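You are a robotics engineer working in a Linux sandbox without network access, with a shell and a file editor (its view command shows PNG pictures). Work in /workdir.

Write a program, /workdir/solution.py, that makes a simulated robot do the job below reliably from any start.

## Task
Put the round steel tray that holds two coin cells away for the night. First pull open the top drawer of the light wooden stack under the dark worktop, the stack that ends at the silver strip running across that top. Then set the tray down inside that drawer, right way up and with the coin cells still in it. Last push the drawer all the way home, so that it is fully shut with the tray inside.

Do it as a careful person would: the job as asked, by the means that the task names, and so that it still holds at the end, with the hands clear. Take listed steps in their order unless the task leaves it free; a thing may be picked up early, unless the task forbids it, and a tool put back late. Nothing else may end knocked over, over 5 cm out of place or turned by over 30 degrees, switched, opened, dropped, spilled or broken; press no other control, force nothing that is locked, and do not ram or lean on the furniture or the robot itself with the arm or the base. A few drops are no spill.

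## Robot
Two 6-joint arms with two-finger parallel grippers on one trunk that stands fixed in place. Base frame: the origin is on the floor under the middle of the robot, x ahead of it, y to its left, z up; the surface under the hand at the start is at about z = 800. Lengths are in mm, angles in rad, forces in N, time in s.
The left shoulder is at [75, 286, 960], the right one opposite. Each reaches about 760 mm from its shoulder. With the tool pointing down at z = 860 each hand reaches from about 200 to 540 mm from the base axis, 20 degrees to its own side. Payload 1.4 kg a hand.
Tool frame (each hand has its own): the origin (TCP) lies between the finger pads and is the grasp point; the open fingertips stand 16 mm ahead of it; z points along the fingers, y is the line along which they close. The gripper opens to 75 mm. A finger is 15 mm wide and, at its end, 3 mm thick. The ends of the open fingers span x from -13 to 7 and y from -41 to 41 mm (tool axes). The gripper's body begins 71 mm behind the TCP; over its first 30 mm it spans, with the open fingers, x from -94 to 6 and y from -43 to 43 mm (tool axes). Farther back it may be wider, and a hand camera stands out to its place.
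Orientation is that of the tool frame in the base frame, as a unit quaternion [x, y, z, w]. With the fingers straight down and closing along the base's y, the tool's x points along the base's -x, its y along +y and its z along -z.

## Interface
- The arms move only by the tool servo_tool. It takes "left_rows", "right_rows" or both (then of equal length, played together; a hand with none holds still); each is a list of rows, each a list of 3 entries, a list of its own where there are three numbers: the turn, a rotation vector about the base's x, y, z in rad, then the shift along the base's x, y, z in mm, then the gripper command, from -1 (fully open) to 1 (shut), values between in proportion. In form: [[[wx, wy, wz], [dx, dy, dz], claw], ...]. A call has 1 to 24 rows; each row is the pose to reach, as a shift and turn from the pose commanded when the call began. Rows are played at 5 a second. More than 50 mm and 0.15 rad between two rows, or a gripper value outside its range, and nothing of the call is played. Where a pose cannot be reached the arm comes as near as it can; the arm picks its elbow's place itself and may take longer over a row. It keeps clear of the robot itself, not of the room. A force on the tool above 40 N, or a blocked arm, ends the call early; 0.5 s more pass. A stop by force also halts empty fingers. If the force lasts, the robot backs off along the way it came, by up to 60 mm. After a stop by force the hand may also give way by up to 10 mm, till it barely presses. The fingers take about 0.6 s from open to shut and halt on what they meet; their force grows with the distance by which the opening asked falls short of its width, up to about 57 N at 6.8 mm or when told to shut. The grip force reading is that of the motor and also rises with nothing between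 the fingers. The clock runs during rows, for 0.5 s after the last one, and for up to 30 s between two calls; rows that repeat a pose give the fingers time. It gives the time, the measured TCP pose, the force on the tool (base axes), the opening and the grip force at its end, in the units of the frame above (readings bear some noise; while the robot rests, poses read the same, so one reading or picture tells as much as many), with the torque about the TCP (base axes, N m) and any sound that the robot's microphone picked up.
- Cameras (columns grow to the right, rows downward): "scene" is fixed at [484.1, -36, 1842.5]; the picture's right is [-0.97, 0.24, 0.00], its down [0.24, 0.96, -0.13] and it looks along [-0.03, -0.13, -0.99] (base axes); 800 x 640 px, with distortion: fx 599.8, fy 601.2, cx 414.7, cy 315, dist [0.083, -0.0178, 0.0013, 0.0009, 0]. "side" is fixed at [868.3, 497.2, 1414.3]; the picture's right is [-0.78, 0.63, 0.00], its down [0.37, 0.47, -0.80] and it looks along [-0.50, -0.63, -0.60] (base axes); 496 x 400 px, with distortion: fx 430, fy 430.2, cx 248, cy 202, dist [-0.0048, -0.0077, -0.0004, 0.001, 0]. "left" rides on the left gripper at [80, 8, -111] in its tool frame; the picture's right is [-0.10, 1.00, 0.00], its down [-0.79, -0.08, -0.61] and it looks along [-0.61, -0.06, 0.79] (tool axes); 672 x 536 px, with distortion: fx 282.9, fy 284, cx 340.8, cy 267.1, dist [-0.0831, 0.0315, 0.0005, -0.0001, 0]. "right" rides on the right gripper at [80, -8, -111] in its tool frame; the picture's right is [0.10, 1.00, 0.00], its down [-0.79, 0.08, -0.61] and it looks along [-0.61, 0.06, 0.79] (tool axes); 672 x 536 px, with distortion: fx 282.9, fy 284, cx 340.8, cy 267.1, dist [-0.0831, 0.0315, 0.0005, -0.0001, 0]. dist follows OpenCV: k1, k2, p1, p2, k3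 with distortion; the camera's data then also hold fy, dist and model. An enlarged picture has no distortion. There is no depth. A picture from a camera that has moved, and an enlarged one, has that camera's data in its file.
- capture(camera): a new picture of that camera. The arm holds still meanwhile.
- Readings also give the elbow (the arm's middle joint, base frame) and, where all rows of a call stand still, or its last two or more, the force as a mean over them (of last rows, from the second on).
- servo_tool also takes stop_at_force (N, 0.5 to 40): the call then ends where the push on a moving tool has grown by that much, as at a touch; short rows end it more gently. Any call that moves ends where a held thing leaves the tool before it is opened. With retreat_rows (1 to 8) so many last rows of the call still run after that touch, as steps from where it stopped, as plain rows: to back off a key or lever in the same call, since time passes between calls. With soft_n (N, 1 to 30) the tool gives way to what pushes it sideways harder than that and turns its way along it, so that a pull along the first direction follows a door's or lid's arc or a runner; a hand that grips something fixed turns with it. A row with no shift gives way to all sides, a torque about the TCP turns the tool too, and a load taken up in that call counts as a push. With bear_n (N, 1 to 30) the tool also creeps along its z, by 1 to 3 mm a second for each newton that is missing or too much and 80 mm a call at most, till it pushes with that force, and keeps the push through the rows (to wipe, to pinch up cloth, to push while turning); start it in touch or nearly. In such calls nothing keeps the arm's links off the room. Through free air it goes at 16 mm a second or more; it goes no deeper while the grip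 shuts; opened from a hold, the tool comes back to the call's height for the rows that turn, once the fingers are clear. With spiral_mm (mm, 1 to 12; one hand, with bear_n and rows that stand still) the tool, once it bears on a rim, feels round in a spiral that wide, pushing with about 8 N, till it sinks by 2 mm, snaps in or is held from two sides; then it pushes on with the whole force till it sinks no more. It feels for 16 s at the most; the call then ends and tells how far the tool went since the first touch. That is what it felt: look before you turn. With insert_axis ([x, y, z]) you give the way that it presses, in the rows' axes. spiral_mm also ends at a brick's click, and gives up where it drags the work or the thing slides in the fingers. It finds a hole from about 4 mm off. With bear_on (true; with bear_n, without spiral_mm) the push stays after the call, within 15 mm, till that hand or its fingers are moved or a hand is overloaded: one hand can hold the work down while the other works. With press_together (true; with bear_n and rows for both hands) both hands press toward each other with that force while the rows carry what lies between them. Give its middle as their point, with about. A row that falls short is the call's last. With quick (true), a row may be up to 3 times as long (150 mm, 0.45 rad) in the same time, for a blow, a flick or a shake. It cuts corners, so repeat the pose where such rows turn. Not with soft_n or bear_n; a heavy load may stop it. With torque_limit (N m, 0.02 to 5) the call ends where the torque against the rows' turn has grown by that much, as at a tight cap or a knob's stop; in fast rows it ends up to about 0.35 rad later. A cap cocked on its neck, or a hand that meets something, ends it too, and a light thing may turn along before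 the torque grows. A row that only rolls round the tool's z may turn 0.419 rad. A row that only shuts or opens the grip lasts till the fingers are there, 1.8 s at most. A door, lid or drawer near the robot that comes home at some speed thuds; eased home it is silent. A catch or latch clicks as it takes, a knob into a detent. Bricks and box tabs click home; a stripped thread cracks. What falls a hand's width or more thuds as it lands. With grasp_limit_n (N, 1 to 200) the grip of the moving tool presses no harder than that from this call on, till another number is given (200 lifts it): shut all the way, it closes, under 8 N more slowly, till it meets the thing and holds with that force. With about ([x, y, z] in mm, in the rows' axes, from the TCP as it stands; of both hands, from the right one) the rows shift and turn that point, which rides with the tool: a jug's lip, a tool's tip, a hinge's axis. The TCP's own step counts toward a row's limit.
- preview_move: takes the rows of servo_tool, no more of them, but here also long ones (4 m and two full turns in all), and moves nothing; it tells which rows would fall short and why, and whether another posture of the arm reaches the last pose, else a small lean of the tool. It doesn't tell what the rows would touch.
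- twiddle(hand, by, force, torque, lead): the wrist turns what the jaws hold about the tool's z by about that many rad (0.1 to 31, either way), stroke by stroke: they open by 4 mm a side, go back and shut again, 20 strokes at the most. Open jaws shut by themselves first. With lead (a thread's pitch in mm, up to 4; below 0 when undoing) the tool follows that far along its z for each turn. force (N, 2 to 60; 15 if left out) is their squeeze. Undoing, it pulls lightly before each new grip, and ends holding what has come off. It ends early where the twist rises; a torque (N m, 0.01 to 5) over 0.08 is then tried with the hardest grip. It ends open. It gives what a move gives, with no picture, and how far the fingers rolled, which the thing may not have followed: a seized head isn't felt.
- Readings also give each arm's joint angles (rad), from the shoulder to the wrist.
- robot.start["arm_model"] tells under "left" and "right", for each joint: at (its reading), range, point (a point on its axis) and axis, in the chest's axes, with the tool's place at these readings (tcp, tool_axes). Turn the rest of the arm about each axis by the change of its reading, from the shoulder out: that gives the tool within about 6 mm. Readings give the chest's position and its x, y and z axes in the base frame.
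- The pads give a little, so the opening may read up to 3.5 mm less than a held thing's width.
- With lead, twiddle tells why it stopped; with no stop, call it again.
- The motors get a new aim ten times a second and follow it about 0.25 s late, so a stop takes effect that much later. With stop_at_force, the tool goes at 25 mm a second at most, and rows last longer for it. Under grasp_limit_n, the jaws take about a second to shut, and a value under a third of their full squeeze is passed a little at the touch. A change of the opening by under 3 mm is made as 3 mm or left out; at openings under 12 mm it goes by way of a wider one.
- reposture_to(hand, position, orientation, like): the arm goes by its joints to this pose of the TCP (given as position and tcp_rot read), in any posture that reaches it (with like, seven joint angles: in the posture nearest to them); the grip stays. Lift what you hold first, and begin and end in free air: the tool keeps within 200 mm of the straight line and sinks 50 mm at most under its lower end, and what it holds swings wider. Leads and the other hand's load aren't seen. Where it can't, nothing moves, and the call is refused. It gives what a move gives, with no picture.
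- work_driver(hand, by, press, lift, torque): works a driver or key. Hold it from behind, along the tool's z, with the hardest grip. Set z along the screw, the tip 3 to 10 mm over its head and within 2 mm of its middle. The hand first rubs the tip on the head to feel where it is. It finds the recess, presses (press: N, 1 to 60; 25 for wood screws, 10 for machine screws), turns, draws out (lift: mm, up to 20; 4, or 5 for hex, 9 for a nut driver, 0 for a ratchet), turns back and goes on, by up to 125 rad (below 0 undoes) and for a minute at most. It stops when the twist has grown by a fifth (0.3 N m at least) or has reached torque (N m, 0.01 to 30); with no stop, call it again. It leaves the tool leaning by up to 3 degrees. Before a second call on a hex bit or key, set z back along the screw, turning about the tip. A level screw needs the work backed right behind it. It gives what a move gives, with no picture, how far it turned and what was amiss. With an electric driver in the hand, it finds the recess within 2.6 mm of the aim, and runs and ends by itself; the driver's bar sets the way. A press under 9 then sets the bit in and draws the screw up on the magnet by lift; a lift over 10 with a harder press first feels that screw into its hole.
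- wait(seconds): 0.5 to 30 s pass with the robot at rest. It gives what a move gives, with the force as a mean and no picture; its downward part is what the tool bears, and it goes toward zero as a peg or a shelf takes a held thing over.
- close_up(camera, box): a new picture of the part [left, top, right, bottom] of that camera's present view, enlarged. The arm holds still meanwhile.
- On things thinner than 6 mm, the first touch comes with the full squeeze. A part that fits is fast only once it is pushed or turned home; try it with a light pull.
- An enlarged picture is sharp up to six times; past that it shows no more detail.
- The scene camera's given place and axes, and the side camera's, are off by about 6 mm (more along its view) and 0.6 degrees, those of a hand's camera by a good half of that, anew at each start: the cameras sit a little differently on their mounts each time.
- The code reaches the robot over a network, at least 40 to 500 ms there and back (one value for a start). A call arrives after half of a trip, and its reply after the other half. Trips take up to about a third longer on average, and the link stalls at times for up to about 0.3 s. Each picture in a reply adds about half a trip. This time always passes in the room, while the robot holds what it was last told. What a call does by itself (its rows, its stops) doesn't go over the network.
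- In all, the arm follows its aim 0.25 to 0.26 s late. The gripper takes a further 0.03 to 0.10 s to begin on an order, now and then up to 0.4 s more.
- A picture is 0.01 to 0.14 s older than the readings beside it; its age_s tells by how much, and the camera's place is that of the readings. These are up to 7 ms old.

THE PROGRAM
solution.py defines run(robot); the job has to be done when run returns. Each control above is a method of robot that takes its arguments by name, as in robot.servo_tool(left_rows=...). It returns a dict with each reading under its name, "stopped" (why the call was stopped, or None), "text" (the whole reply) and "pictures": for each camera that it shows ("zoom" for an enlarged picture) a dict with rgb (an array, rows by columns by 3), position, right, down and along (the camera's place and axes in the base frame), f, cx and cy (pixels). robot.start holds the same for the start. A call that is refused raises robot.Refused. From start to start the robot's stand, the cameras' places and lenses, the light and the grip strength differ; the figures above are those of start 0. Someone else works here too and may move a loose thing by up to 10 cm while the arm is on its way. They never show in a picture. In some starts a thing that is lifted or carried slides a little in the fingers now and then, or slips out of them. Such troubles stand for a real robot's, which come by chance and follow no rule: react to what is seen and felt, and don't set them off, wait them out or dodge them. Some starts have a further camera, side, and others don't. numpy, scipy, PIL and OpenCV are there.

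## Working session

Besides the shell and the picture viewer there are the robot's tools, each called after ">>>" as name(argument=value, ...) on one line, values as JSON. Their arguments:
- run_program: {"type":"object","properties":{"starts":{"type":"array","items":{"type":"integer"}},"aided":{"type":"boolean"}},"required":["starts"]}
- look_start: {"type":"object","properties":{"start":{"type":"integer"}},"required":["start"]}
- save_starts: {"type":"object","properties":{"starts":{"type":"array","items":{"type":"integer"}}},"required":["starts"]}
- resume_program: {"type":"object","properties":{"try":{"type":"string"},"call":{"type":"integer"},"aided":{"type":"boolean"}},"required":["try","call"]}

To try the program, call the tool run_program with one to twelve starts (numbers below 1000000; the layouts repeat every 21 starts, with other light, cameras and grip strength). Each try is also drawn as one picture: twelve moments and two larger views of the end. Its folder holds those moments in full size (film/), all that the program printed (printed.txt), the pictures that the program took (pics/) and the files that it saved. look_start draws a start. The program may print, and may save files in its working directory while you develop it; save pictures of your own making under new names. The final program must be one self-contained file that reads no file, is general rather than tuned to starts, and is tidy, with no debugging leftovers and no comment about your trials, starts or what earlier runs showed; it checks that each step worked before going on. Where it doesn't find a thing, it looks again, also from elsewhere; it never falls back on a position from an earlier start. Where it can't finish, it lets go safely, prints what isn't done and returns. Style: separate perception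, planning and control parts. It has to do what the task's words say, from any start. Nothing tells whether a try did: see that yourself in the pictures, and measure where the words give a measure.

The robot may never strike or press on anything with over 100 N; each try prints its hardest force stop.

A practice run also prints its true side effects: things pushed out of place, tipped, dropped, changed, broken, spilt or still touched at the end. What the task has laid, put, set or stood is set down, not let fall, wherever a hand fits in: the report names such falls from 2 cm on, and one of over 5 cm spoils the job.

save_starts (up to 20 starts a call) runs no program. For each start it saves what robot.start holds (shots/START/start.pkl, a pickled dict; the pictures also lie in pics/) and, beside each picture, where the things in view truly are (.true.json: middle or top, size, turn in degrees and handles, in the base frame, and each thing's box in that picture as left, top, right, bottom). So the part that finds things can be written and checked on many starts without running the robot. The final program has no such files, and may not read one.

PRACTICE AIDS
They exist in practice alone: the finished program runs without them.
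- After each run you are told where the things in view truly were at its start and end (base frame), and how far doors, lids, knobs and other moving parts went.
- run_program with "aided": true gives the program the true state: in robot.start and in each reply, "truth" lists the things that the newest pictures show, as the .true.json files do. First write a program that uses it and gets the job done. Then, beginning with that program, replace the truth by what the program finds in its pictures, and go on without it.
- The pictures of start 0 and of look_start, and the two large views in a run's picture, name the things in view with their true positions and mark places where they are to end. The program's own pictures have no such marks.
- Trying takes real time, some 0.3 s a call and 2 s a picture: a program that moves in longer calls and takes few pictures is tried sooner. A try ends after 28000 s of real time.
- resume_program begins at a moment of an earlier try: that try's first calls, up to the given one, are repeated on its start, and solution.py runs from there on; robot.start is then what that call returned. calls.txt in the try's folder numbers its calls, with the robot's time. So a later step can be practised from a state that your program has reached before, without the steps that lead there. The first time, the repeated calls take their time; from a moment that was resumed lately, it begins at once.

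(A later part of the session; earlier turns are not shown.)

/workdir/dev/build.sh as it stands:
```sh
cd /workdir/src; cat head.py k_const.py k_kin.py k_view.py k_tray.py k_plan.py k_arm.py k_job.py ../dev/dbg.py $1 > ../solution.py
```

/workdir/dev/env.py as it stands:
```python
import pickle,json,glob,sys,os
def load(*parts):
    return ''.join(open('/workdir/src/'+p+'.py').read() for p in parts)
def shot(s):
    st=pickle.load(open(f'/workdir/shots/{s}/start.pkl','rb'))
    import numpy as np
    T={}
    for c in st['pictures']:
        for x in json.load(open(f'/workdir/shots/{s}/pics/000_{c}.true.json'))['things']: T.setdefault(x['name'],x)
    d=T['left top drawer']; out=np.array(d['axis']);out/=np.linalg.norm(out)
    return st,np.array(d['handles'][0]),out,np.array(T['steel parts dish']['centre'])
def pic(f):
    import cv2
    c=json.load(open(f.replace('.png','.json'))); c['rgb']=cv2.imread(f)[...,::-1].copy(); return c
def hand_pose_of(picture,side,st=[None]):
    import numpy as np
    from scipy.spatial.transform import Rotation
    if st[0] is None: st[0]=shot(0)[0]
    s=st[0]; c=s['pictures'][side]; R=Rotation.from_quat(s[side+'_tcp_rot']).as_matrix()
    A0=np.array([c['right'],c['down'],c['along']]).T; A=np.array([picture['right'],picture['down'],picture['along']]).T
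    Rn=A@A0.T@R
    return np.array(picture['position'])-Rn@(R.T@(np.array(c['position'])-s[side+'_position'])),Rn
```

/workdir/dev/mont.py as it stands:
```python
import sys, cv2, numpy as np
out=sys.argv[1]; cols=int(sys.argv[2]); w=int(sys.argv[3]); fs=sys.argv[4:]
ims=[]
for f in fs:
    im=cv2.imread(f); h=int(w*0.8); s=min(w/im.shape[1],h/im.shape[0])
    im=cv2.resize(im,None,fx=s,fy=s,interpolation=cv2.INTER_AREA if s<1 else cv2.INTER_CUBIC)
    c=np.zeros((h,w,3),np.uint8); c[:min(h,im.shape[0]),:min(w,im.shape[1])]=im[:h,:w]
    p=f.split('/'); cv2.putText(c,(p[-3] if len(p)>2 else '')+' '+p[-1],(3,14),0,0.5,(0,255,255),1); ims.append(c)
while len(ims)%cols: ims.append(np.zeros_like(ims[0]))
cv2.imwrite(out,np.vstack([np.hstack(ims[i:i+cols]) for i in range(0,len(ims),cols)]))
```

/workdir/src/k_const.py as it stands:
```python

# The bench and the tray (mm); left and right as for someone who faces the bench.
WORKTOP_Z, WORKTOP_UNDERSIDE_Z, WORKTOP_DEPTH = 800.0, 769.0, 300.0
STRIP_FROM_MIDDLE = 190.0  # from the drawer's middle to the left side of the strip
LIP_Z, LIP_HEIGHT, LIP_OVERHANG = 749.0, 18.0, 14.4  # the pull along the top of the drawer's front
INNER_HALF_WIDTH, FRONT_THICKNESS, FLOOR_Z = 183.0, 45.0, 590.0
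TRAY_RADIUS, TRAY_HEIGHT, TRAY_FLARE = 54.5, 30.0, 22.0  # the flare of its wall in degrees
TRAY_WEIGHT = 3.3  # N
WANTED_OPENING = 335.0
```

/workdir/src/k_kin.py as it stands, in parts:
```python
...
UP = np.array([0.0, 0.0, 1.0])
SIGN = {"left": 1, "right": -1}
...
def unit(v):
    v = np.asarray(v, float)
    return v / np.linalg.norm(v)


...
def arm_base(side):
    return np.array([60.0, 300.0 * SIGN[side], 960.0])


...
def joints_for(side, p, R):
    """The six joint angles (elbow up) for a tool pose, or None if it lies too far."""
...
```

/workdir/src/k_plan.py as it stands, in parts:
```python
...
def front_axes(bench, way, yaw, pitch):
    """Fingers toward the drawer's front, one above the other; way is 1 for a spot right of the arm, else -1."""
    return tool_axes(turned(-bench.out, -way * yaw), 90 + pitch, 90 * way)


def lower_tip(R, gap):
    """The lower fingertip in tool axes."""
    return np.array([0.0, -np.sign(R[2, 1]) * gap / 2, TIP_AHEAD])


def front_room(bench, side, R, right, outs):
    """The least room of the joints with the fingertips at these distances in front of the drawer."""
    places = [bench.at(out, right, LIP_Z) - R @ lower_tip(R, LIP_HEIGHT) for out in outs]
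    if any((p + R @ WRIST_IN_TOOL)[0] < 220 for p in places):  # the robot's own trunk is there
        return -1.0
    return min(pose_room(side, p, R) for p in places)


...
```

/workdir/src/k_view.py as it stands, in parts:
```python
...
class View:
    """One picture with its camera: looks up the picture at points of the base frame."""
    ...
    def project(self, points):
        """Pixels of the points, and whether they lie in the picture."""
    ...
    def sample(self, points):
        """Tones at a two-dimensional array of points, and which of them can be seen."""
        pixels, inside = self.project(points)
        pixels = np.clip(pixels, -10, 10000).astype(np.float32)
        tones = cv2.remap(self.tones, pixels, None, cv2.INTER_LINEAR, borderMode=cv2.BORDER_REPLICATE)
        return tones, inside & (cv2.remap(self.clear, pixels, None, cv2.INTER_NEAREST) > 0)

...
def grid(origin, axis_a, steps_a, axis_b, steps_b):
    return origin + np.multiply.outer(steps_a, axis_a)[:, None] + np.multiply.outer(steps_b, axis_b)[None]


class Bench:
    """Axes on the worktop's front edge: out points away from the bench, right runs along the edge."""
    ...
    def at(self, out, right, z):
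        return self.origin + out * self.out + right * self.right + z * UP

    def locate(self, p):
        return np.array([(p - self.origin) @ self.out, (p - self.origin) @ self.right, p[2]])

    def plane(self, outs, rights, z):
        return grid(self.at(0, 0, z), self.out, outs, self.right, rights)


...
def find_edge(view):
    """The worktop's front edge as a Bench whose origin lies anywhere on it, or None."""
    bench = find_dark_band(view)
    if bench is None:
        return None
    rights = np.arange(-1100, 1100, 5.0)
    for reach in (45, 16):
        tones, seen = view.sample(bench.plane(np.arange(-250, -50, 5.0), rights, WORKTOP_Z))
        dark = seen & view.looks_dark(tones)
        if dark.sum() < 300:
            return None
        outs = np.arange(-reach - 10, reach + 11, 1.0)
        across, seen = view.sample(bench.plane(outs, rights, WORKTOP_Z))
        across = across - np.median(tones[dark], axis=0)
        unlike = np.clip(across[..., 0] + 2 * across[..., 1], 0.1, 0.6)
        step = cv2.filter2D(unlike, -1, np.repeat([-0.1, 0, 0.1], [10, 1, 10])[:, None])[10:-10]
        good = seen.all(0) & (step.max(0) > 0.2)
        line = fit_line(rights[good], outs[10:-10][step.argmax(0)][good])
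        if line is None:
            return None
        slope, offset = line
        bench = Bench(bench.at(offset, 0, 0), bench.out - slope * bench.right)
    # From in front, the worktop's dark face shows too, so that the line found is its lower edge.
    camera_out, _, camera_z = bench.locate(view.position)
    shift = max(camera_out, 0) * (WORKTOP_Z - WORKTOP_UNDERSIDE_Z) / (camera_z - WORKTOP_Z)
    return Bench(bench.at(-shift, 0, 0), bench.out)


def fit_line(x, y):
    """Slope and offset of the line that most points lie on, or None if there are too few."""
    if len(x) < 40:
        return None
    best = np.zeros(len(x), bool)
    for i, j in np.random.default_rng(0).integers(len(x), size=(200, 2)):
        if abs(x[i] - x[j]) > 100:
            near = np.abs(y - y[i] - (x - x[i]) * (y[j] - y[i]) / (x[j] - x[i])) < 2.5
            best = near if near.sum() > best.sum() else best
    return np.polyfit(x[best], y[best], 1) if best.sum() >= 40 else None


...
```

View /workdir/pics/m.png

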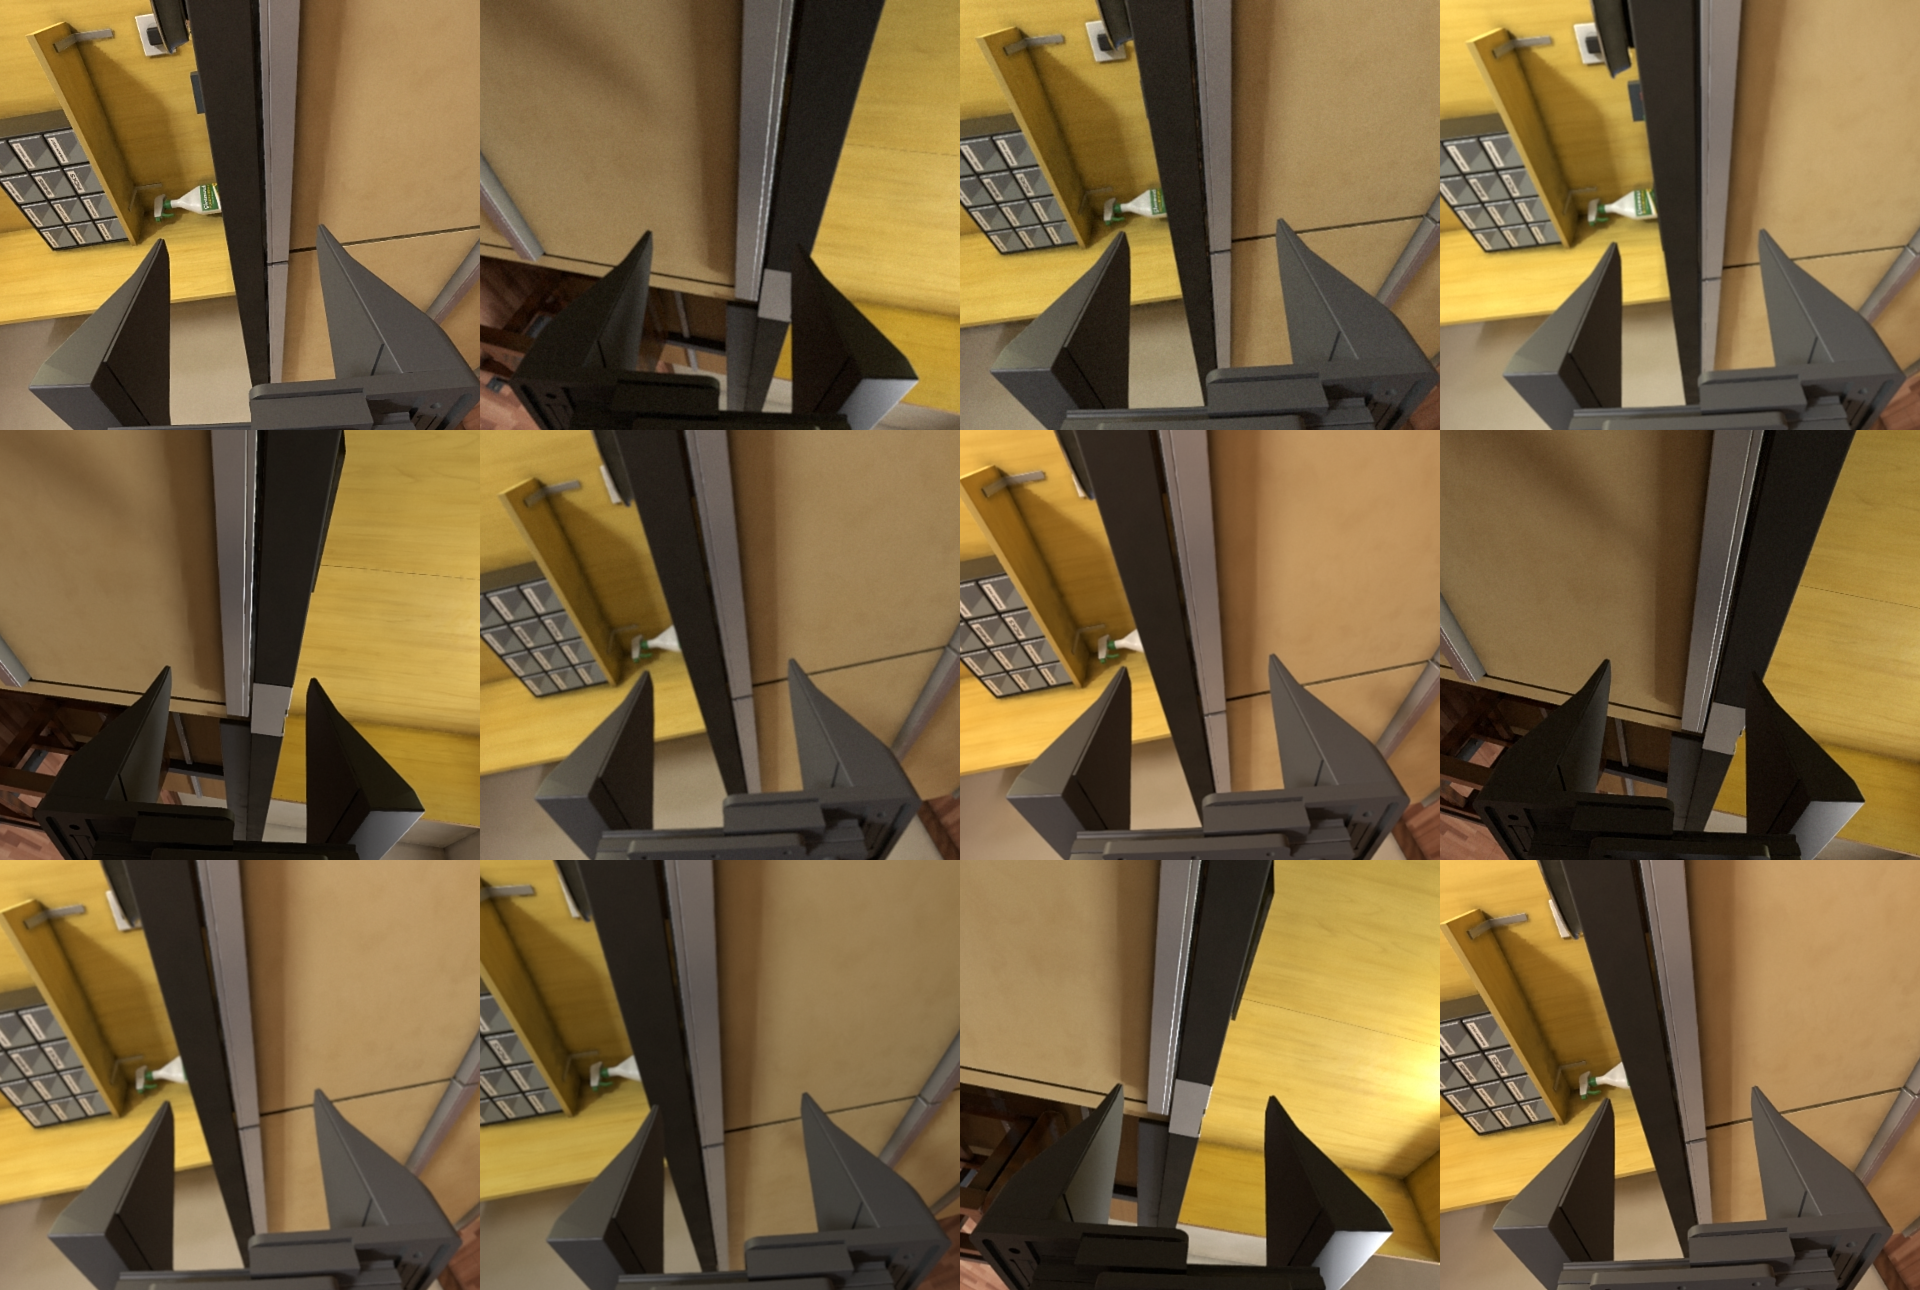

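```bash
cd /workdir; cat > src/k_lip.py <<'EOF'

def find_lip(view, bench, right):
    """Out and height of the lower front edge of the shut drawer's lip at right, from a hand's camera level
    with it, or None. The top edge of the worktop lies a known way above, which gives the distance."""
    heights, rights = np.arange(670, 880, 0.5), right + np.arange(-190, 191, 2.0)
    tones, seen = view.sample(grid(bench.origin, UP, heights, bench.right, rights))
    kernel = np.repeat([-1 / 6, 0, 1 / 6], [6, 1, 6])[:, None]
    seen = cv2.erode(seen.astype(np.uint8), np.ones_like(kernel, np.uint8)) > 0

    def line_of(values, allowed):
        step = cv2.filter2D(values, -1, kernel) * (seen & allowed)
        good = step.max(0) > 0.15
        return fit_line(rights[good], heights[step.argmax(0)][good], 1.0)

    top = line_of(tones[..., 0], True)  # dark face below, lighter room above
    if top is None:
        return None
    under_top = np.polyval(top, rights) - heights[:, None]
    bottom = line_of(-tones[..., 1] - tones[..., 2], (under_top > 33) & (under_top < 80))  # wood below, metal above
    if bottom is None:
        return None
    rays = [[bench.at(0, r, np.polyval(line, r)) - view.position for r in (right - 100, right + 100)]
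            for line in (top, bottom)]
    normals = [unit(np.cross(*pair)) for pair in rays]
    point = np.linalg.solve([*normals, bench.right], [normals[0] @ (view.position - LIP_SPAN * UP),
                                                      normals[1] @ view.position, bench.right @ bench.at(0, right, 0)])
    out, _, z = bench.locate(point)
    DBG.append((top,bottom,unit(np.cross(*normals)),tones,heights,rights))
    return (out, z) if abs(out) < 60 and abs(z - LIP_Z) < 50 else None
EOF
python3 - <<'EOF'
import re
p='/workdir/src/k_view.py'; s=open(p).read()
s=s.replace('def fit_line(x, y):','def fit_line(x, y, tolerance):').replace('(x[j] - x[i])) < 2.5','(x[j] - x[i])) < tolerance').replace('[step.argmax(0)][good])\n','[step.argmax(0)][good], 2.5)\n')
open(p,'w').write(s)
p='/workdir/src/k_const.py'; s=open(p).read()
s=s.replace("INNER_HALF","LIP_SPAN = WORKTOP_Z - LIP_Z\nINNER_HALF",1)
open(p,'w').write(s)
EOF
sed -i 's/k_view.py k_tray.py/k_view.py k_lip.py k_tray.py/' dev/build.sh
cat > dev/t_lip.py <<'EOF'
import sys; sys.path.insert(0,'/workdir/dev')
from env import *
DBG=[]
exec(load('head','k_const','k_kin','k_view','k_lip'))
np.set_printoptions(precision=1,suppress=True)
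ims=[]
for s in range(12):
    D=pickle.load(open(f'/workdir/runs/020_start{s}/lip.pkl','rb'))
    line=f'{s:2d} '
    for k,d in enumerate(D):
        b=Bench(d['origin'],d['out']); v=View(d['pic'],d['pose'],d['gap'])
        r=find_lip(v,b,d['pull'][1])
        if r is None: line+=' | None'; continue
        top,bot,dr,tones,H,Rr=DBG[-1]; dr=dr*np.sign(dr@b.right)
        line+=' | cam %3.0f out %5.1f z %5.1f yaw %4.1f roll %4.1f'%(v.position[2]-r[1]+749,r[0],r[1],np.degrees(dr@b.out),np.degrees(dr[2]))
        if k==3:
            im=np.clip(np.exp(tones[...,0]),0,255).astype(np.uint8); im=cv2.cvtColor(im,cv2.COLOR_GRAY2BGR); im=cv2.resize(im,None,fx=2,fy=1)
            for l in (top,bot):
                for i in range(0,len(Rr),6): cv2.circle(im,(2*i,int((np.polyval(l,Rr[i])-H[0])*2)),1,(0,0,255),-1)
            ims.append(im[::-1])
    h=np.array(D[0]['drawer'][0]['handles'][0]); print(line,'| true',b.locate(h))
cv2.imwrite('/workdir/pics/m.png',np.vstack([np.hstack(ims[i:i+4]) for i in (0,4,8)]))
EOF
python3 dev/t_lip.py
```

```text
 0  | cam 810 out -12.6 z 723.7 yaw  0.9 roll  1.1 | cam 803 out -12.8 z 725.4 yaw  0.8 roll  1.0 | cam 838 out -10.0 z 724.6 yaw  0.3 roll  0.8 | cam 782 out -14.8 z 726.0 yaw  0.5 roll  1.0 | true [ -2.4   8.3 759. ]
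 1  | cam 760 out   6.6 z 774.3 yaw -1.5 roll  5.0 | cam 754 out   7.7 z 774.7 yaw -0.9 roll  5.1 | cam 777 out  32.7 z 783.2 yaw -5.5 roll  3.6 | cam 733 out  11.9 z 774.1 yaw -0.7 roll  5.0 | true [ -0.3  16.6 759. ]
 2  | cam 800 out -27.5 z 733.7 yaw -0.3 roll -0.0 | cam 792 out -27.5 z 735.5 yaw -0.5 roll -0.1 | cam 826 out -26.7 z 733.9 yaw -1.0 roll -0.4 | cam 771 out -29.2 z 736.0 yaw -0.8 roll -0.1 | true [-13.4   8.6 759. ]
 3  | cam 807 out -17.8 z 725.0 yaw  0.8 roll -1.0 | cam 801 out -16.4 z 727.4 yaw  1.3 roll -1.0 | cam 834 out -14.8 z 726.0 yaw  0.7 roll -1.3 | cam 781 out -18.6 z 727.4 yaw  0.9 roll -1.0 | true [ -4.3  -5.1 759. ]
 4  | cam 781 out   1.1 z 750.7 yaw -0.8 roll  4.5 | cam 776 out   3.5 z 752.0 yaw -5.8 roll  3.3 | cam 791 out  42.4 z 769.9 yaw -2.3 roll  3.9 | None | true [  8.3  -1.1 759. ]
 5  | cam 790 out -22.8 z 743.8 yaw -0.4 roll  4.0 | cam 784 out -22.2 z 744.9 yaw -0.4 roll  4.0 | cam 816 out -22.5 z 743.9 yaw -0.8 roll  3.7 | cam 762 out -22.4 z 745.8 yaw -0.3 roll  4.0 | true [ -5.8   2.6 759. ]
 6  | cam 784 out   0.5 z 750.6 yaw  0.4 roll  2.0 | cam 777 out   1.3 z 751.8 yaw  0.3 roll  1.9 | cam 809 out   0.3 z 750.6 yaw  0.3 roll  1.8 | None | true [ 13.6   5.1 759. ]
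 7  | cam 760 out   4.5 z 773.9 yaw -0.1 roll  1.0 | cam 755 out   5.7 z 773.5 yaw -0.7 roll  0.9 | cam 781 out  23.2 z 779.0 yaw -4.9 roll -0.4 | cam 734 out   9.9 z 773.4 yaw -0.2 roll  0.9 | true [  4.8  18.7 759. ]
 8  | cam 775 out -21.8 z 756.8 yaw -0.3 roll  0.9 | cam 774 out -21.0 z 757.0 yaw -0.5 roll  1.0 | cam 803 out -22.2 z 756.6 yaw -0.7 roll  0.8 | None | true [-14.8  -0.6 759. ]
 9  | cam 769 out   2.0 z 763.3 yaw  1.5 roll -2.5 | cam 764 out   2.6 z 763.7 yaw  1.6 roll -2.4 | cam 798 out  -1.3 z 762.2 yaw  1.3 roll -2.5 | None | true [ -3.8  -1.1 759. ]
10  | cam 806 out -25.3 z 728.9 yaw  0.8 roll -5.2 | cam 800 out  -8.3 z 732.2 yaw  3.3 roll -6.6 | cam 814 out  20.3 z 747.3 yaw -0.2 roll -5.5 | cam 777 out -26.2 z 731.2 yaw  0.9 roll -5.1 | true [ -8.  -14.8 759. ]
11  | cam 780 out -10.5 z 752.6 yaw -1.0 roll  2.0 | cam 778 out  -9.6 z 753.0 yaw -1.0 roll  2.0 | cam 809 out -11.3 z 751.5 yaw -0.9 roll  2.0 | None | true [  2.6  -1.4 759. ]Traceback (most recent call last):
  File "/workdir/dev/t_lip.py", line 22, in <module>
    cv2.imwrite('/workdir/pics/m.png',np.vstack([np.hstack(ims[i:i+4]) for i in (0,4,8)]))
                                                 ~~~~~~~~~^^^^^^^^^^^^
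    return _nx.concatenate(arrs, 1, dtype=dtype, casting=casting)
           ~~~~~~~~~~~~~~~^^^^^^^^^^^^^^^^^^^^^^^^^^^^^^^^^^^^^^^
ValueError: need at least one array to concatenate
```

```bash
cd /workdir; cat > dev/t_lip2.py <<'EOF'
import sys; sys.path.insert(0,'/workdir/dev')
from env import *
DBG=[]
exec(load('head','k_const','k_kin','k_view','k_lip'))
ims=[]
for s,k in eval(sys.argv[1]):
    d=pickle.load(open(f'/workdir/runs/020_start{s}/lip.pkl','rb'))[k]
    b=Bench(d['origin'],d['out']); v=View(d['pic'],d['pose'],d['gap'])
    H,Rr=np.arange(670,880,0.5),d['pull'][1]+np.arange(-190,191,1.0)
    px,_=v.project(grid(b.origin,UP,H,b.right,Rr)); im=cv2.remap(np.ascontiguousarray(d['pic']['rgb'][...,::-1]),px.astype(np.float32),None,cv2.INTER_LINEAR)
    im=(255*(im/255.)**0.6).astype(np.uint8)
    tones,seen=v.sample(grid(b.origin,UP,H,b.right,Rr)); im[~seen]//=3
    n=len(DBG); r=find_lip(v,b,d['pull'][1])
    if len(DBG)>n:
        for l in DBG[-1][:2]:
            for i in range(0,len(Rr),12): cv2.circle(im,(i,int((np.polyval(l,Rr[i])-H[0])*2)),1,(0,0,255),-1)
    ch=np.clip(128+150*(tones[...,1]+tones[...,2]-0.4),0,255).astype(np.uint8)
    ims.append(np.vstack([im[::-1],cv2.cvtColor(ch[::-1],cv2.COLOR_GRAY2BGR)]))
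cv2.imwrite('/workdir/pics/m.png',np.hstack(ims))
EOF
python3 dev/t_lip2.py "[(1,2),(4,1),(4,3),(6,3),(10,1)]"
```

```text
(no output)
```

View /workdir/pics/m.png

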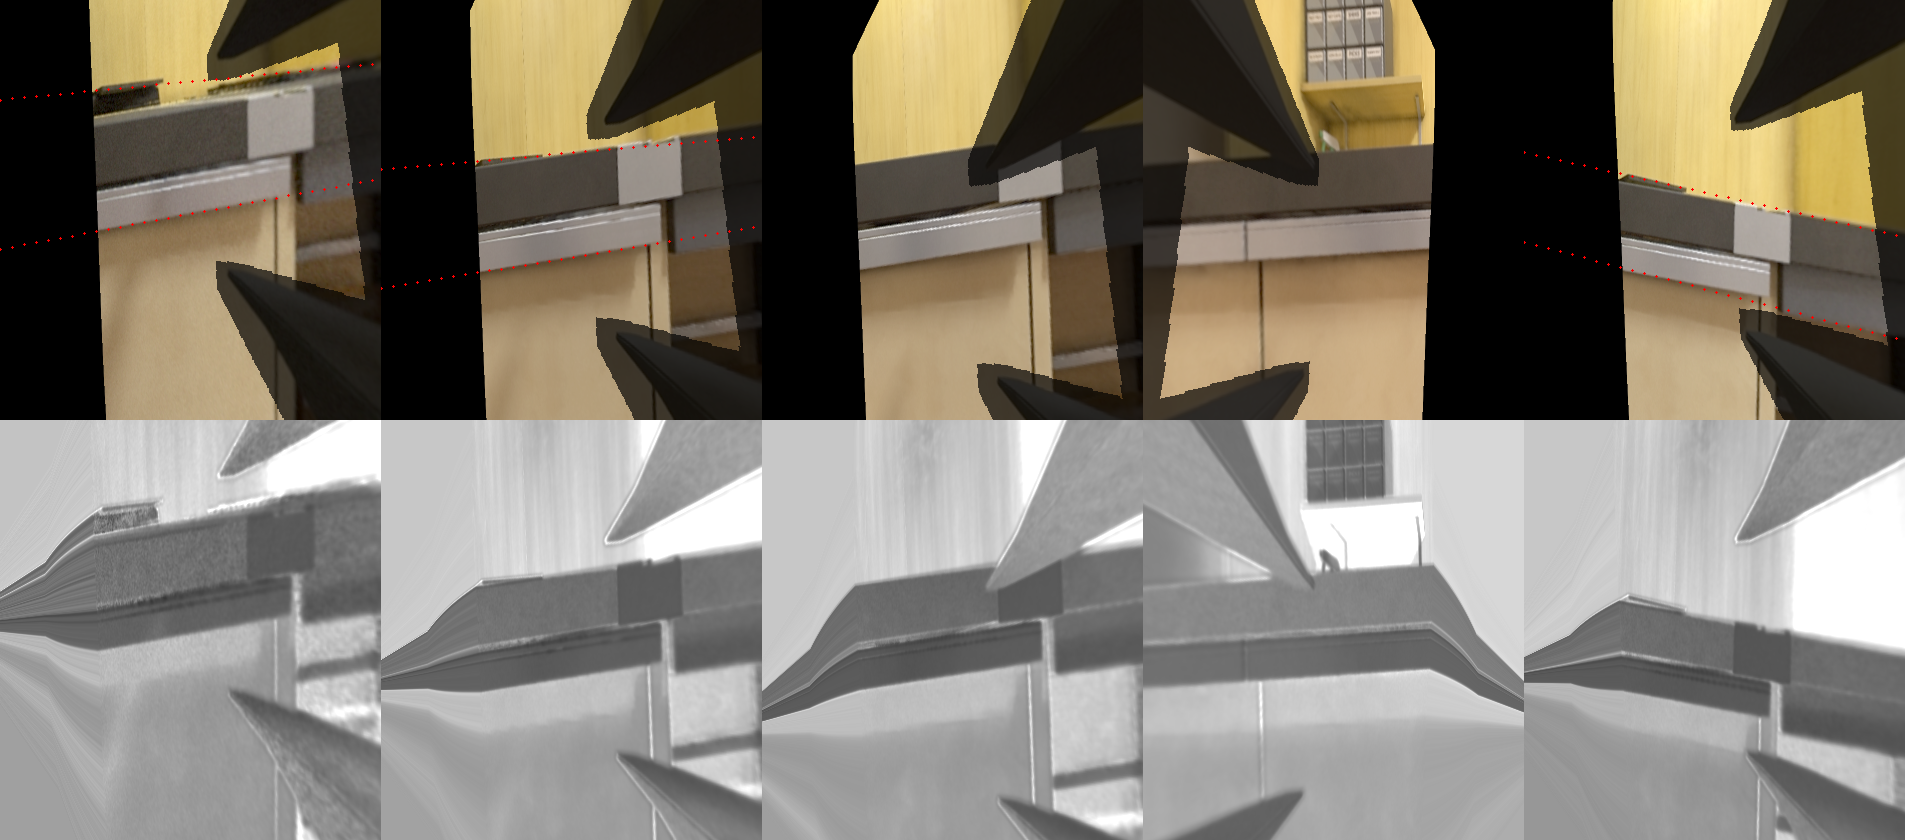

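```bash
cd /workdir; cat > src/k_lip.py <<'EOF'

def find_lip(view, bench, right):
    """Out and height of the lower edge of the shut drawer's lip at right, from a hand's camera level with
    it, or None. The top edge of the worktop lies a known way above it, which gives the distance."""
    heights, rights = np.arange(680, 880, 0.5), np.arange(-200, 201, 1.5)
    tones, seen = view.sample(grid(bench.origin, UP, heights, bench.right, rights))
    kernel = np.repeat([-1 / 6, 0, 1 / 6], [6, 1, 6])[:, None]
    seen = cv2.erode(seen.astype(np.uint8), np.ones_like(kernel, np.uint8)) > 0
    lighter = cv2.filter2D(tones[..., 0], -1, kernel) * seen
    greyer = -cv2.filter2D(tones[..., 1] + tones[..., 2], -1, kernel) * seen * (heights < 800)[:, None]
    good = greyer.max(0) > 0.15  # wood below, metal above
    line = fit_line(rights[good], heights[greyer.argmax(0)][good], 1.0)
    if line is None:
        return None
    above = heights[:, None] - np.polyval(line, rights)
    lighter *= (above > 0.7 * LIP_SPAN) & (above < 1.4 * LIP_SPAN)  # the dark face below, the room above
    spans = above[lighter.argmax(0), np.arange(len(rights))][lighter.max(0) > 0.5]
    if len(spans) < 20:
        return None
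    scale = LIP_SPAN / np.percentile(spans, 40)
    camera_out, camera_right, camera_z = bench.locate(view.position)
    z = np.polyval(line, camera_right + (right - camera_right) / scale)
    DBG.append((line,len(spans),good.sum()))
    return camera_out * (1 - scale), camera_z + (z - camera_z) * scale
EOF
sed -i 's/if abs(x\[i\] - x\[j\]) > 100:/if abs(x[i] - x[j]) > 40 * tolerance:/' src/k_view.py
cat > dev/t_lip.py <<'EOF'
import sys; sys.path.insert(0,'/workdir/dev')
from env import *
DBG=[]
exec(load('head','k_const','k_kin','k_view','k_lip'))
np.set_printoptions(precision=1,suppress=True)
for s in range(12):
    D=pickle.load(open(f'/workdir/runs/020_start{s}/lip.pkl','rb'))
    line=f'{s:2d} '
    for k,d in enumerate(D):
        b=Bench(d['origin'],d['out']); v=View(d['pic'],d['pose'],d['gap'])
        r=find_lip(v,b,d['pull'][1])
        if r is None: line+=' | None'; continue
        line+=' | cam %3.0f out %5.1f z %5.1f n %3d %3d'%(v.position[2]-r[1]+749,r[0],r[1],*DBG[-1][1:])
    h=np.array(D[0]['drawer'][0]['handles'][0]); print(line,'| true',b.locate(h))
EOF
python3 dev/t_lip.py
```

```text
 0  | cam 806 out   1.6 z 728.2 n  85  93 | cam 803 out -12.8 z 725.4 n  96  94 | cam 837 out  -8.6 z 725.3 n  95  93 | cam 782 out -14.8 z 726.0 n  97  95 | true [ -2.4   8.3 759. ]
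 1  | cam 760 out   7.0 z 774.3 n  87  98 | cam 754 out   8.2 z 774.7 n  81  99 | cam 786 out   4.9 z 774.4 n  99  96 | cam 733 out  12.3 z 774.0 n  96  98 | true [ -0.3  16.6 759. ]
 2  | cam 800 out -25.8 z 734.0 n  94  94 | cam 792 out -28.3 z 735.2 n  97  96 | cam 812 out   7.1 z 748.5 n  97  92 | cam 771 out -30.2 z 735.8 n  96  97 | true [-13.4   8.6 759. ]
 3  | cam 801 out  -0.2 z 730.5 n  77  93 | cam 801 out -15.6 z 727.6 n  96  95 | cam 810 out  30.3 z 749.8 n  97  93 | cam 781 out -18.5 z 727.4 n  98  96 | true [ -4.3  -5.1 759. ]
 4  | cam 781 out   1.6 z 750.8 n  93  93 | cam 776 out   2.2 z 751.7 n  95  96 | cam 811 out   0.1 z 750.2 n  96  93 | cam 753 out   3.4 z 752.4 n  78  97 | true [  8.3  -1.1 759. ]
 5  | cam 790 out -22.6 z 743.8 n  98  95 | cam 784 out -22.1 z 744.9 n  99  97 | cam 816 out -21.0 z 744.3 n  98  89 | cam 762 out -23.2 z 745.8 n  70  96 | true [ -5.8   2.6 759. ]
 6  | cam 784 out   0.7 z 750.6 n  99  96 | cam 777 out   1.4 z 751.8 n 100  98 | cam 800 out  24.2 z 759.6 n  98  77 | cam 754 out   2.1 z 752.2 n  64  99 | true [ 13.6   5.1 759. ]
 7  | cam 760 out   4.3 z 773.9 n  87  96 | cam 755 out   6.1 z 773.5 n  76  96 | cam 784 out  13.5 z 776.5 n  98  94 | cam 734 out   9.9 z 773.4 n  91  98 | true [  4.8  18.7 759. ]
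 8  | cam 775 out -21.9 z 756.8 n  99  97 | cam 774 out -21.0 z 757.0 n 100  98 | cam 803 out -20.5 z 757.0 n  99  96 | cam 748 out -20.3 z 758.3 n  62  98 | true [-14.8  -0.6 759. ]
 9  | cam 769 out   2.6 z 763.3 n  93  95 | cam 764 out   3.5 z 763.8 n  75  97 | cam 791 out  19.7 z 769.6 n  97  93 | cam 744 out   6.6 z 763.2 n  72  96 | true [ -3.8  -1.1 759. ]
10  | cam 804 out -15.6 z 731.2 n  77  95 | cam 802 out -23.0 z 730.1 n  78  96 | cam 814 out  19.9 z 747.1 n  98  89 | cam 777 out -26.9 z 731.1 n  80  98 | true [ -8.  -14.8 759. ]
11  | cam 780 out -10.7 z 752.6 n  98  95 | cam 778 out  -9.7 z 753.0 n  98  96 | cam 800 out  15.2 z 760.7 n  97  93 | cam 754 out  -9.5 z 753.5 n  69  95 | true [  2.6  -1.4 759. ]
```

```bash
cd /workdir; cat > dev/t_plan.py <<'EOF'
import sys; sys.path.insert(0,'/workdir/dev')
from env import *
DBG=[]
exec(load('head','k_const','k_kin','k_view','k_tray','k_plan'))
np.set_printoptions(precision=2,suppress=True)
for s in (0,1,2):
    st,H,out,dish=shot(s); b=Bench(H+2*out,out)
    for side in SIGN:
        print('stand',s,side,'base',b.locate(arm_base(side)).round())
        for right in range(-180,181,30):
            way = 1 if right > b.locate(arm_base(side))[1] else -1
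            res=[]
            for yaw in (20,10,0):
                R=front_axes(b,way,yaw,-8)
                q=joints_for(side,b.at(-14,right,LIP_Z)-R@lower_tip(R,18),R)
                far=-1
                for o in range(-14,380,10):
                    if front_room(b,side,R,right,[o])<0.05: break
                    far=o
                res.append('q3 %.2f far %3d'%(0 if q is None else q[2],far))
            best=[]
            for yaw in (10,0,-10,-20):
                for pitch in range(-4,-40,-2):
                    if front_room(b,side,front_axes(b,way,yaw,pitch),right,np.linspace(130,370,7))>0.05: best.append((yaw,pitch)); break
            if best: print('  ',right,' | '.join(res),best)
EOF
python3 dev/t_plan.py
```

```text
stand 0 left base [660.  47. 960.]
   -180 q3 1.10 far 136 | q3 0.98 far 166 | q3 0.76 far 216 [(10, -18), (0, -12), (-10, -6), (-20, -6)]
   -150 q3 1.19 far 126 | q3 1.10 far 146 | q3 0.93 far 186 [(10, -22), (0, -16), (-10, -10), (-20, -4)]
   -120 q3 1.26 far 106 | q3 1.19 far 126 | q3 1.05 far 156 [(10, -26), (0, -20), (-10, -12), (-20, -6)]
   -90 q3 1.32 far  96 | q3 1.26 far 106 | q3 1.15 far 136 [(10, -30), (0, -24), (-10, -16), (-20, -10)]
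   -60 q3 1.36 far  86 | q3 1.32 far  96 | q3 1.22 far 116 [(10, -34), (0, -28), (-10, -20), (-20, -12)]
   -30 q3 1.39 far  86 | q3 1.36 far  86 | q3 1.28 far 106 [(10, -38), (0, -32), (-10, -24), (-20, -16)]
   0 q3 1.41 far  86 | q3 1.39 far  86 | q3 1.33 far  96 [(0, -36), (-10, -30), (-20, -20)]
   30 q3 1.41 far  86 | q3 1.41 far  86 | q3 1.36 far  86 [(-10, -34), (-20, -26)]
stand 0 right base [236. 471. 960.]
stand 1 left base [ 186. -569.  960.]
stand 1 right base [ 610. -144.  960.]
   -120 q3 1.70 far  36 | q3 1.69 far  36 | q3 1.65 far  46 [(-20, -28)]
   -90 q3 1.69 far  36 | q3 1.67 far  36 | q3 1.62 far  46 [(-10, -34), (-20, -20)]
   -60 q3 1.67 far  36 | q3 1.64 far  46 | q3 1.58 far  56 [(0, -36), (-10, -24), (-20, -14)]
   -30 q3 1.64 far  46 | q3 1.60 far  56 | q3 1.52 far  76 [(10, -38), (0, -28), (-10, -18), (-20, -12)]
   0 q3 1.60 far  56 | q3 1.55 far  66 | q3 1.46 far  86 [(10, -30), (0, -22), (-10, -14), (-20, -8)]
   30 q3 1.55 far  66 | q3 1.49 far  76 | q3 1.38 far 116 [(10, -26), (0, -18), (-10, -12), (-20, -6)]
   60 q3 1.49 far  76 | q3 1.41 far  96 | q3 1.28 far 146 [(10, -22), (0, -14), (-10, -8), (-20, -6)]
   90 q3 1.41 far  96 | q3 1.32 far 126 | q3 1.16 far 186 [(10, -18), (0, -12), (-10, -6), (-20, -6)]
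   120 q3 1.32 far 116 | q3 1.20 far 156 | q3 1.02 far 376 [(10, -14), (0, -8), (-10, -6), (-20, -6)]
   150 q3 1.21 far 146 | q3 1.06 far 206 | q3 0.83 far 376 [(10, -12), (0, -6), (-10, -6), (-20, -6)]
   180 q3 1.07 far 186 | q3 0.89 far 376 | q3 0.51 far  -1 [(10, -8), (0, -4), (-10, -6), (-20, -10)]
stand 2 left base [610.  47. 960.]
   -180 q3 1.43 far  96 | q3 1.34 far 116 | q3 1.20 far 166 [(10, -18), (0, -12), (-10, -6), (-20, -6)]
   -150 q3 1.51 far  76 | q3 1.43 far  96 | q3 1.31 far 136 [(10, -22), (0, -16), (-10, -10), (-20, -6)]
   -120 q3 1.57 far  56 | q3 1.50 far  76 | q3 1.40 far 106 [(10, -26), (0, -20), (-10, -12), (-20, -6)]
   -90 q3 1.61 far  46 | q3 1.57 far  56 | q3 1.47 far  86 [(10, -32), (0, -24), (-10, -16), (-20, -10)]
   -60 q3 1.65 far  46 | q3 1.62 far  46 | q3 1.54 far  66 [(0, -28), (-10, -20), (-20, -12)]
   -30 q3 1.68 far  36 | q3 1.65 far  36 | q3 1.59 far  56 [(-10, -24), (-20, -16)]
   0 q3 1.69 far  36 | q3 1.68 far  36 | q3 1.63 far  46 [(-20, -20)]
   30 q3 1.70 far  36 | q3 1.70 far  36 | q3 1.65 far  36 [(-20, -36)]
stand 2 right base [186. 471. 960.]
```

```bash
cd /workdir; python3 - <<'EOF'
import sys; sys.path.insert(0,'/workdir/dev')
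from env import *
import numpy as np
np.set_printoptions(precision=0,suppress=True)
DBG=[]
exec(load('head','k_const','k_kin','k_view'))
for s in range(40):
    st,H,out,dish=shot(s); b=Bench(H+2*out,out); v=View(st['pictures']['scene'])
    fl=v.project(b.plane(np.arange(60,260,10.),np.arange(-180,181,10.),590))[1].mean()
    tp=v.project(b.plane(np.arange(-300,0,10.),np.arange(-200,120,10.),830))[1].mean()
    print(s,b.locate(v.position),'%.2f %.2f'%(fl,tp),'side' in st['pictures'],end=' || ' if s%3<2 else '\n')
EOF
python3 dev/mont.py pics/m.png 3 640 $(for s in 0 1 2; do ls runs/016_start$s/pics/*_{left,right}.png | grep -v 000_ | sort | head -1; done)  $(for s in 0 1 2; do ls runs/016_start$s/pics/*_scene.png | sort | tail -1; done)
```

```text
0 [ 122.  -16. 1842.] 1.00 1.00 True || 1 [ 381. -396. 1881.] 1.00 1.00 True || 2 [ 260.  425. 2160.] 1.00 1.00 True
3 [ 220. -168. 1843.] 1.00 1.00 True || 4 [ -75. -583. 1871.] 1.00 1.00 True || 5 [ -31.  106. 1871.] 1.00 0.97 True
6 [ 266. -441. 2124.] 1.00 1.00 True || 7 [ -41.   47. 1932.] 1.00 1.00 True || 8 [ 148.  362. 1828.] 1.00 1.00 True
9 [ 280. -257. 1819.] 1.00 1.00 True || 10 [ -16. -522. 1902.] 1.00 1.00 True || 11 [ 282.  350. 1807.] 1.00 0.99 True
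12 [ 389. -336. 1886.] 1.00 1.00 True || 13 [ 415.  377. 2129.] 1.00 1.00 True || 14 [-249. -240. 1913.] 1.00 0.92 True
15 [ 224.  502. 1774.] 1.00 1.00 True || 16 [  -6.  261. 1848.] 1.00 1.00 True || 17 [ 433.  207. 1777.] 1.00 1.00 True
18 [ 237. -136. 1844.] 1.00 1.00 True || 19 [ 300.  286. 1814.] 1.00 1.00 True || 20 [ 389.  206. 1794.] 1.00 1.00 True
21 [ 104.  390. 1828.] 1.00 1.00 True || 22 [-107. -253. 1944.] 1.00 0.95 True || 23 [ 252.  400. 1802.] 1.00 1.00 True
24 [ 120.   52. 1851.] 1.00 1.00 True || 25 [ 129. -502. 1903.] 1.00 1.00 True || 26 [ 247.  -99. 2170.] 1.00 1.00 True
27 [ 262.  390. 1806.] 1.00 0.99 True || 28 [-100. -261. 1947.] 1.00 0.96 True || 29 [ 251.  227. 1832.] 1.00 1.00 True
30 [ 174.  108. 1868.] 1.00 1.00 True || 31 [ -37.   48. 1931.] 1.00 1.00 True || 32 [ 108.  209. 1853.] 1.00 1.00 True
33 [ 224. -698. 2195.] 1.00 1.00 True || 34 [ 304.  360. 1798.] 1.00 0.99 True || 35 [-220. -195. 1923.] 1.00 0.89 True
36 [ 191.  388. 1816.] 1.00 1.00 True || 37 [  26.  141. 1908.] 1.00 0.98 True || 38 [ 166.  134. 1850.] 1.00 1.00 True
39 [ 337.  242. 1812.] 1.00 1.00 True || 
```

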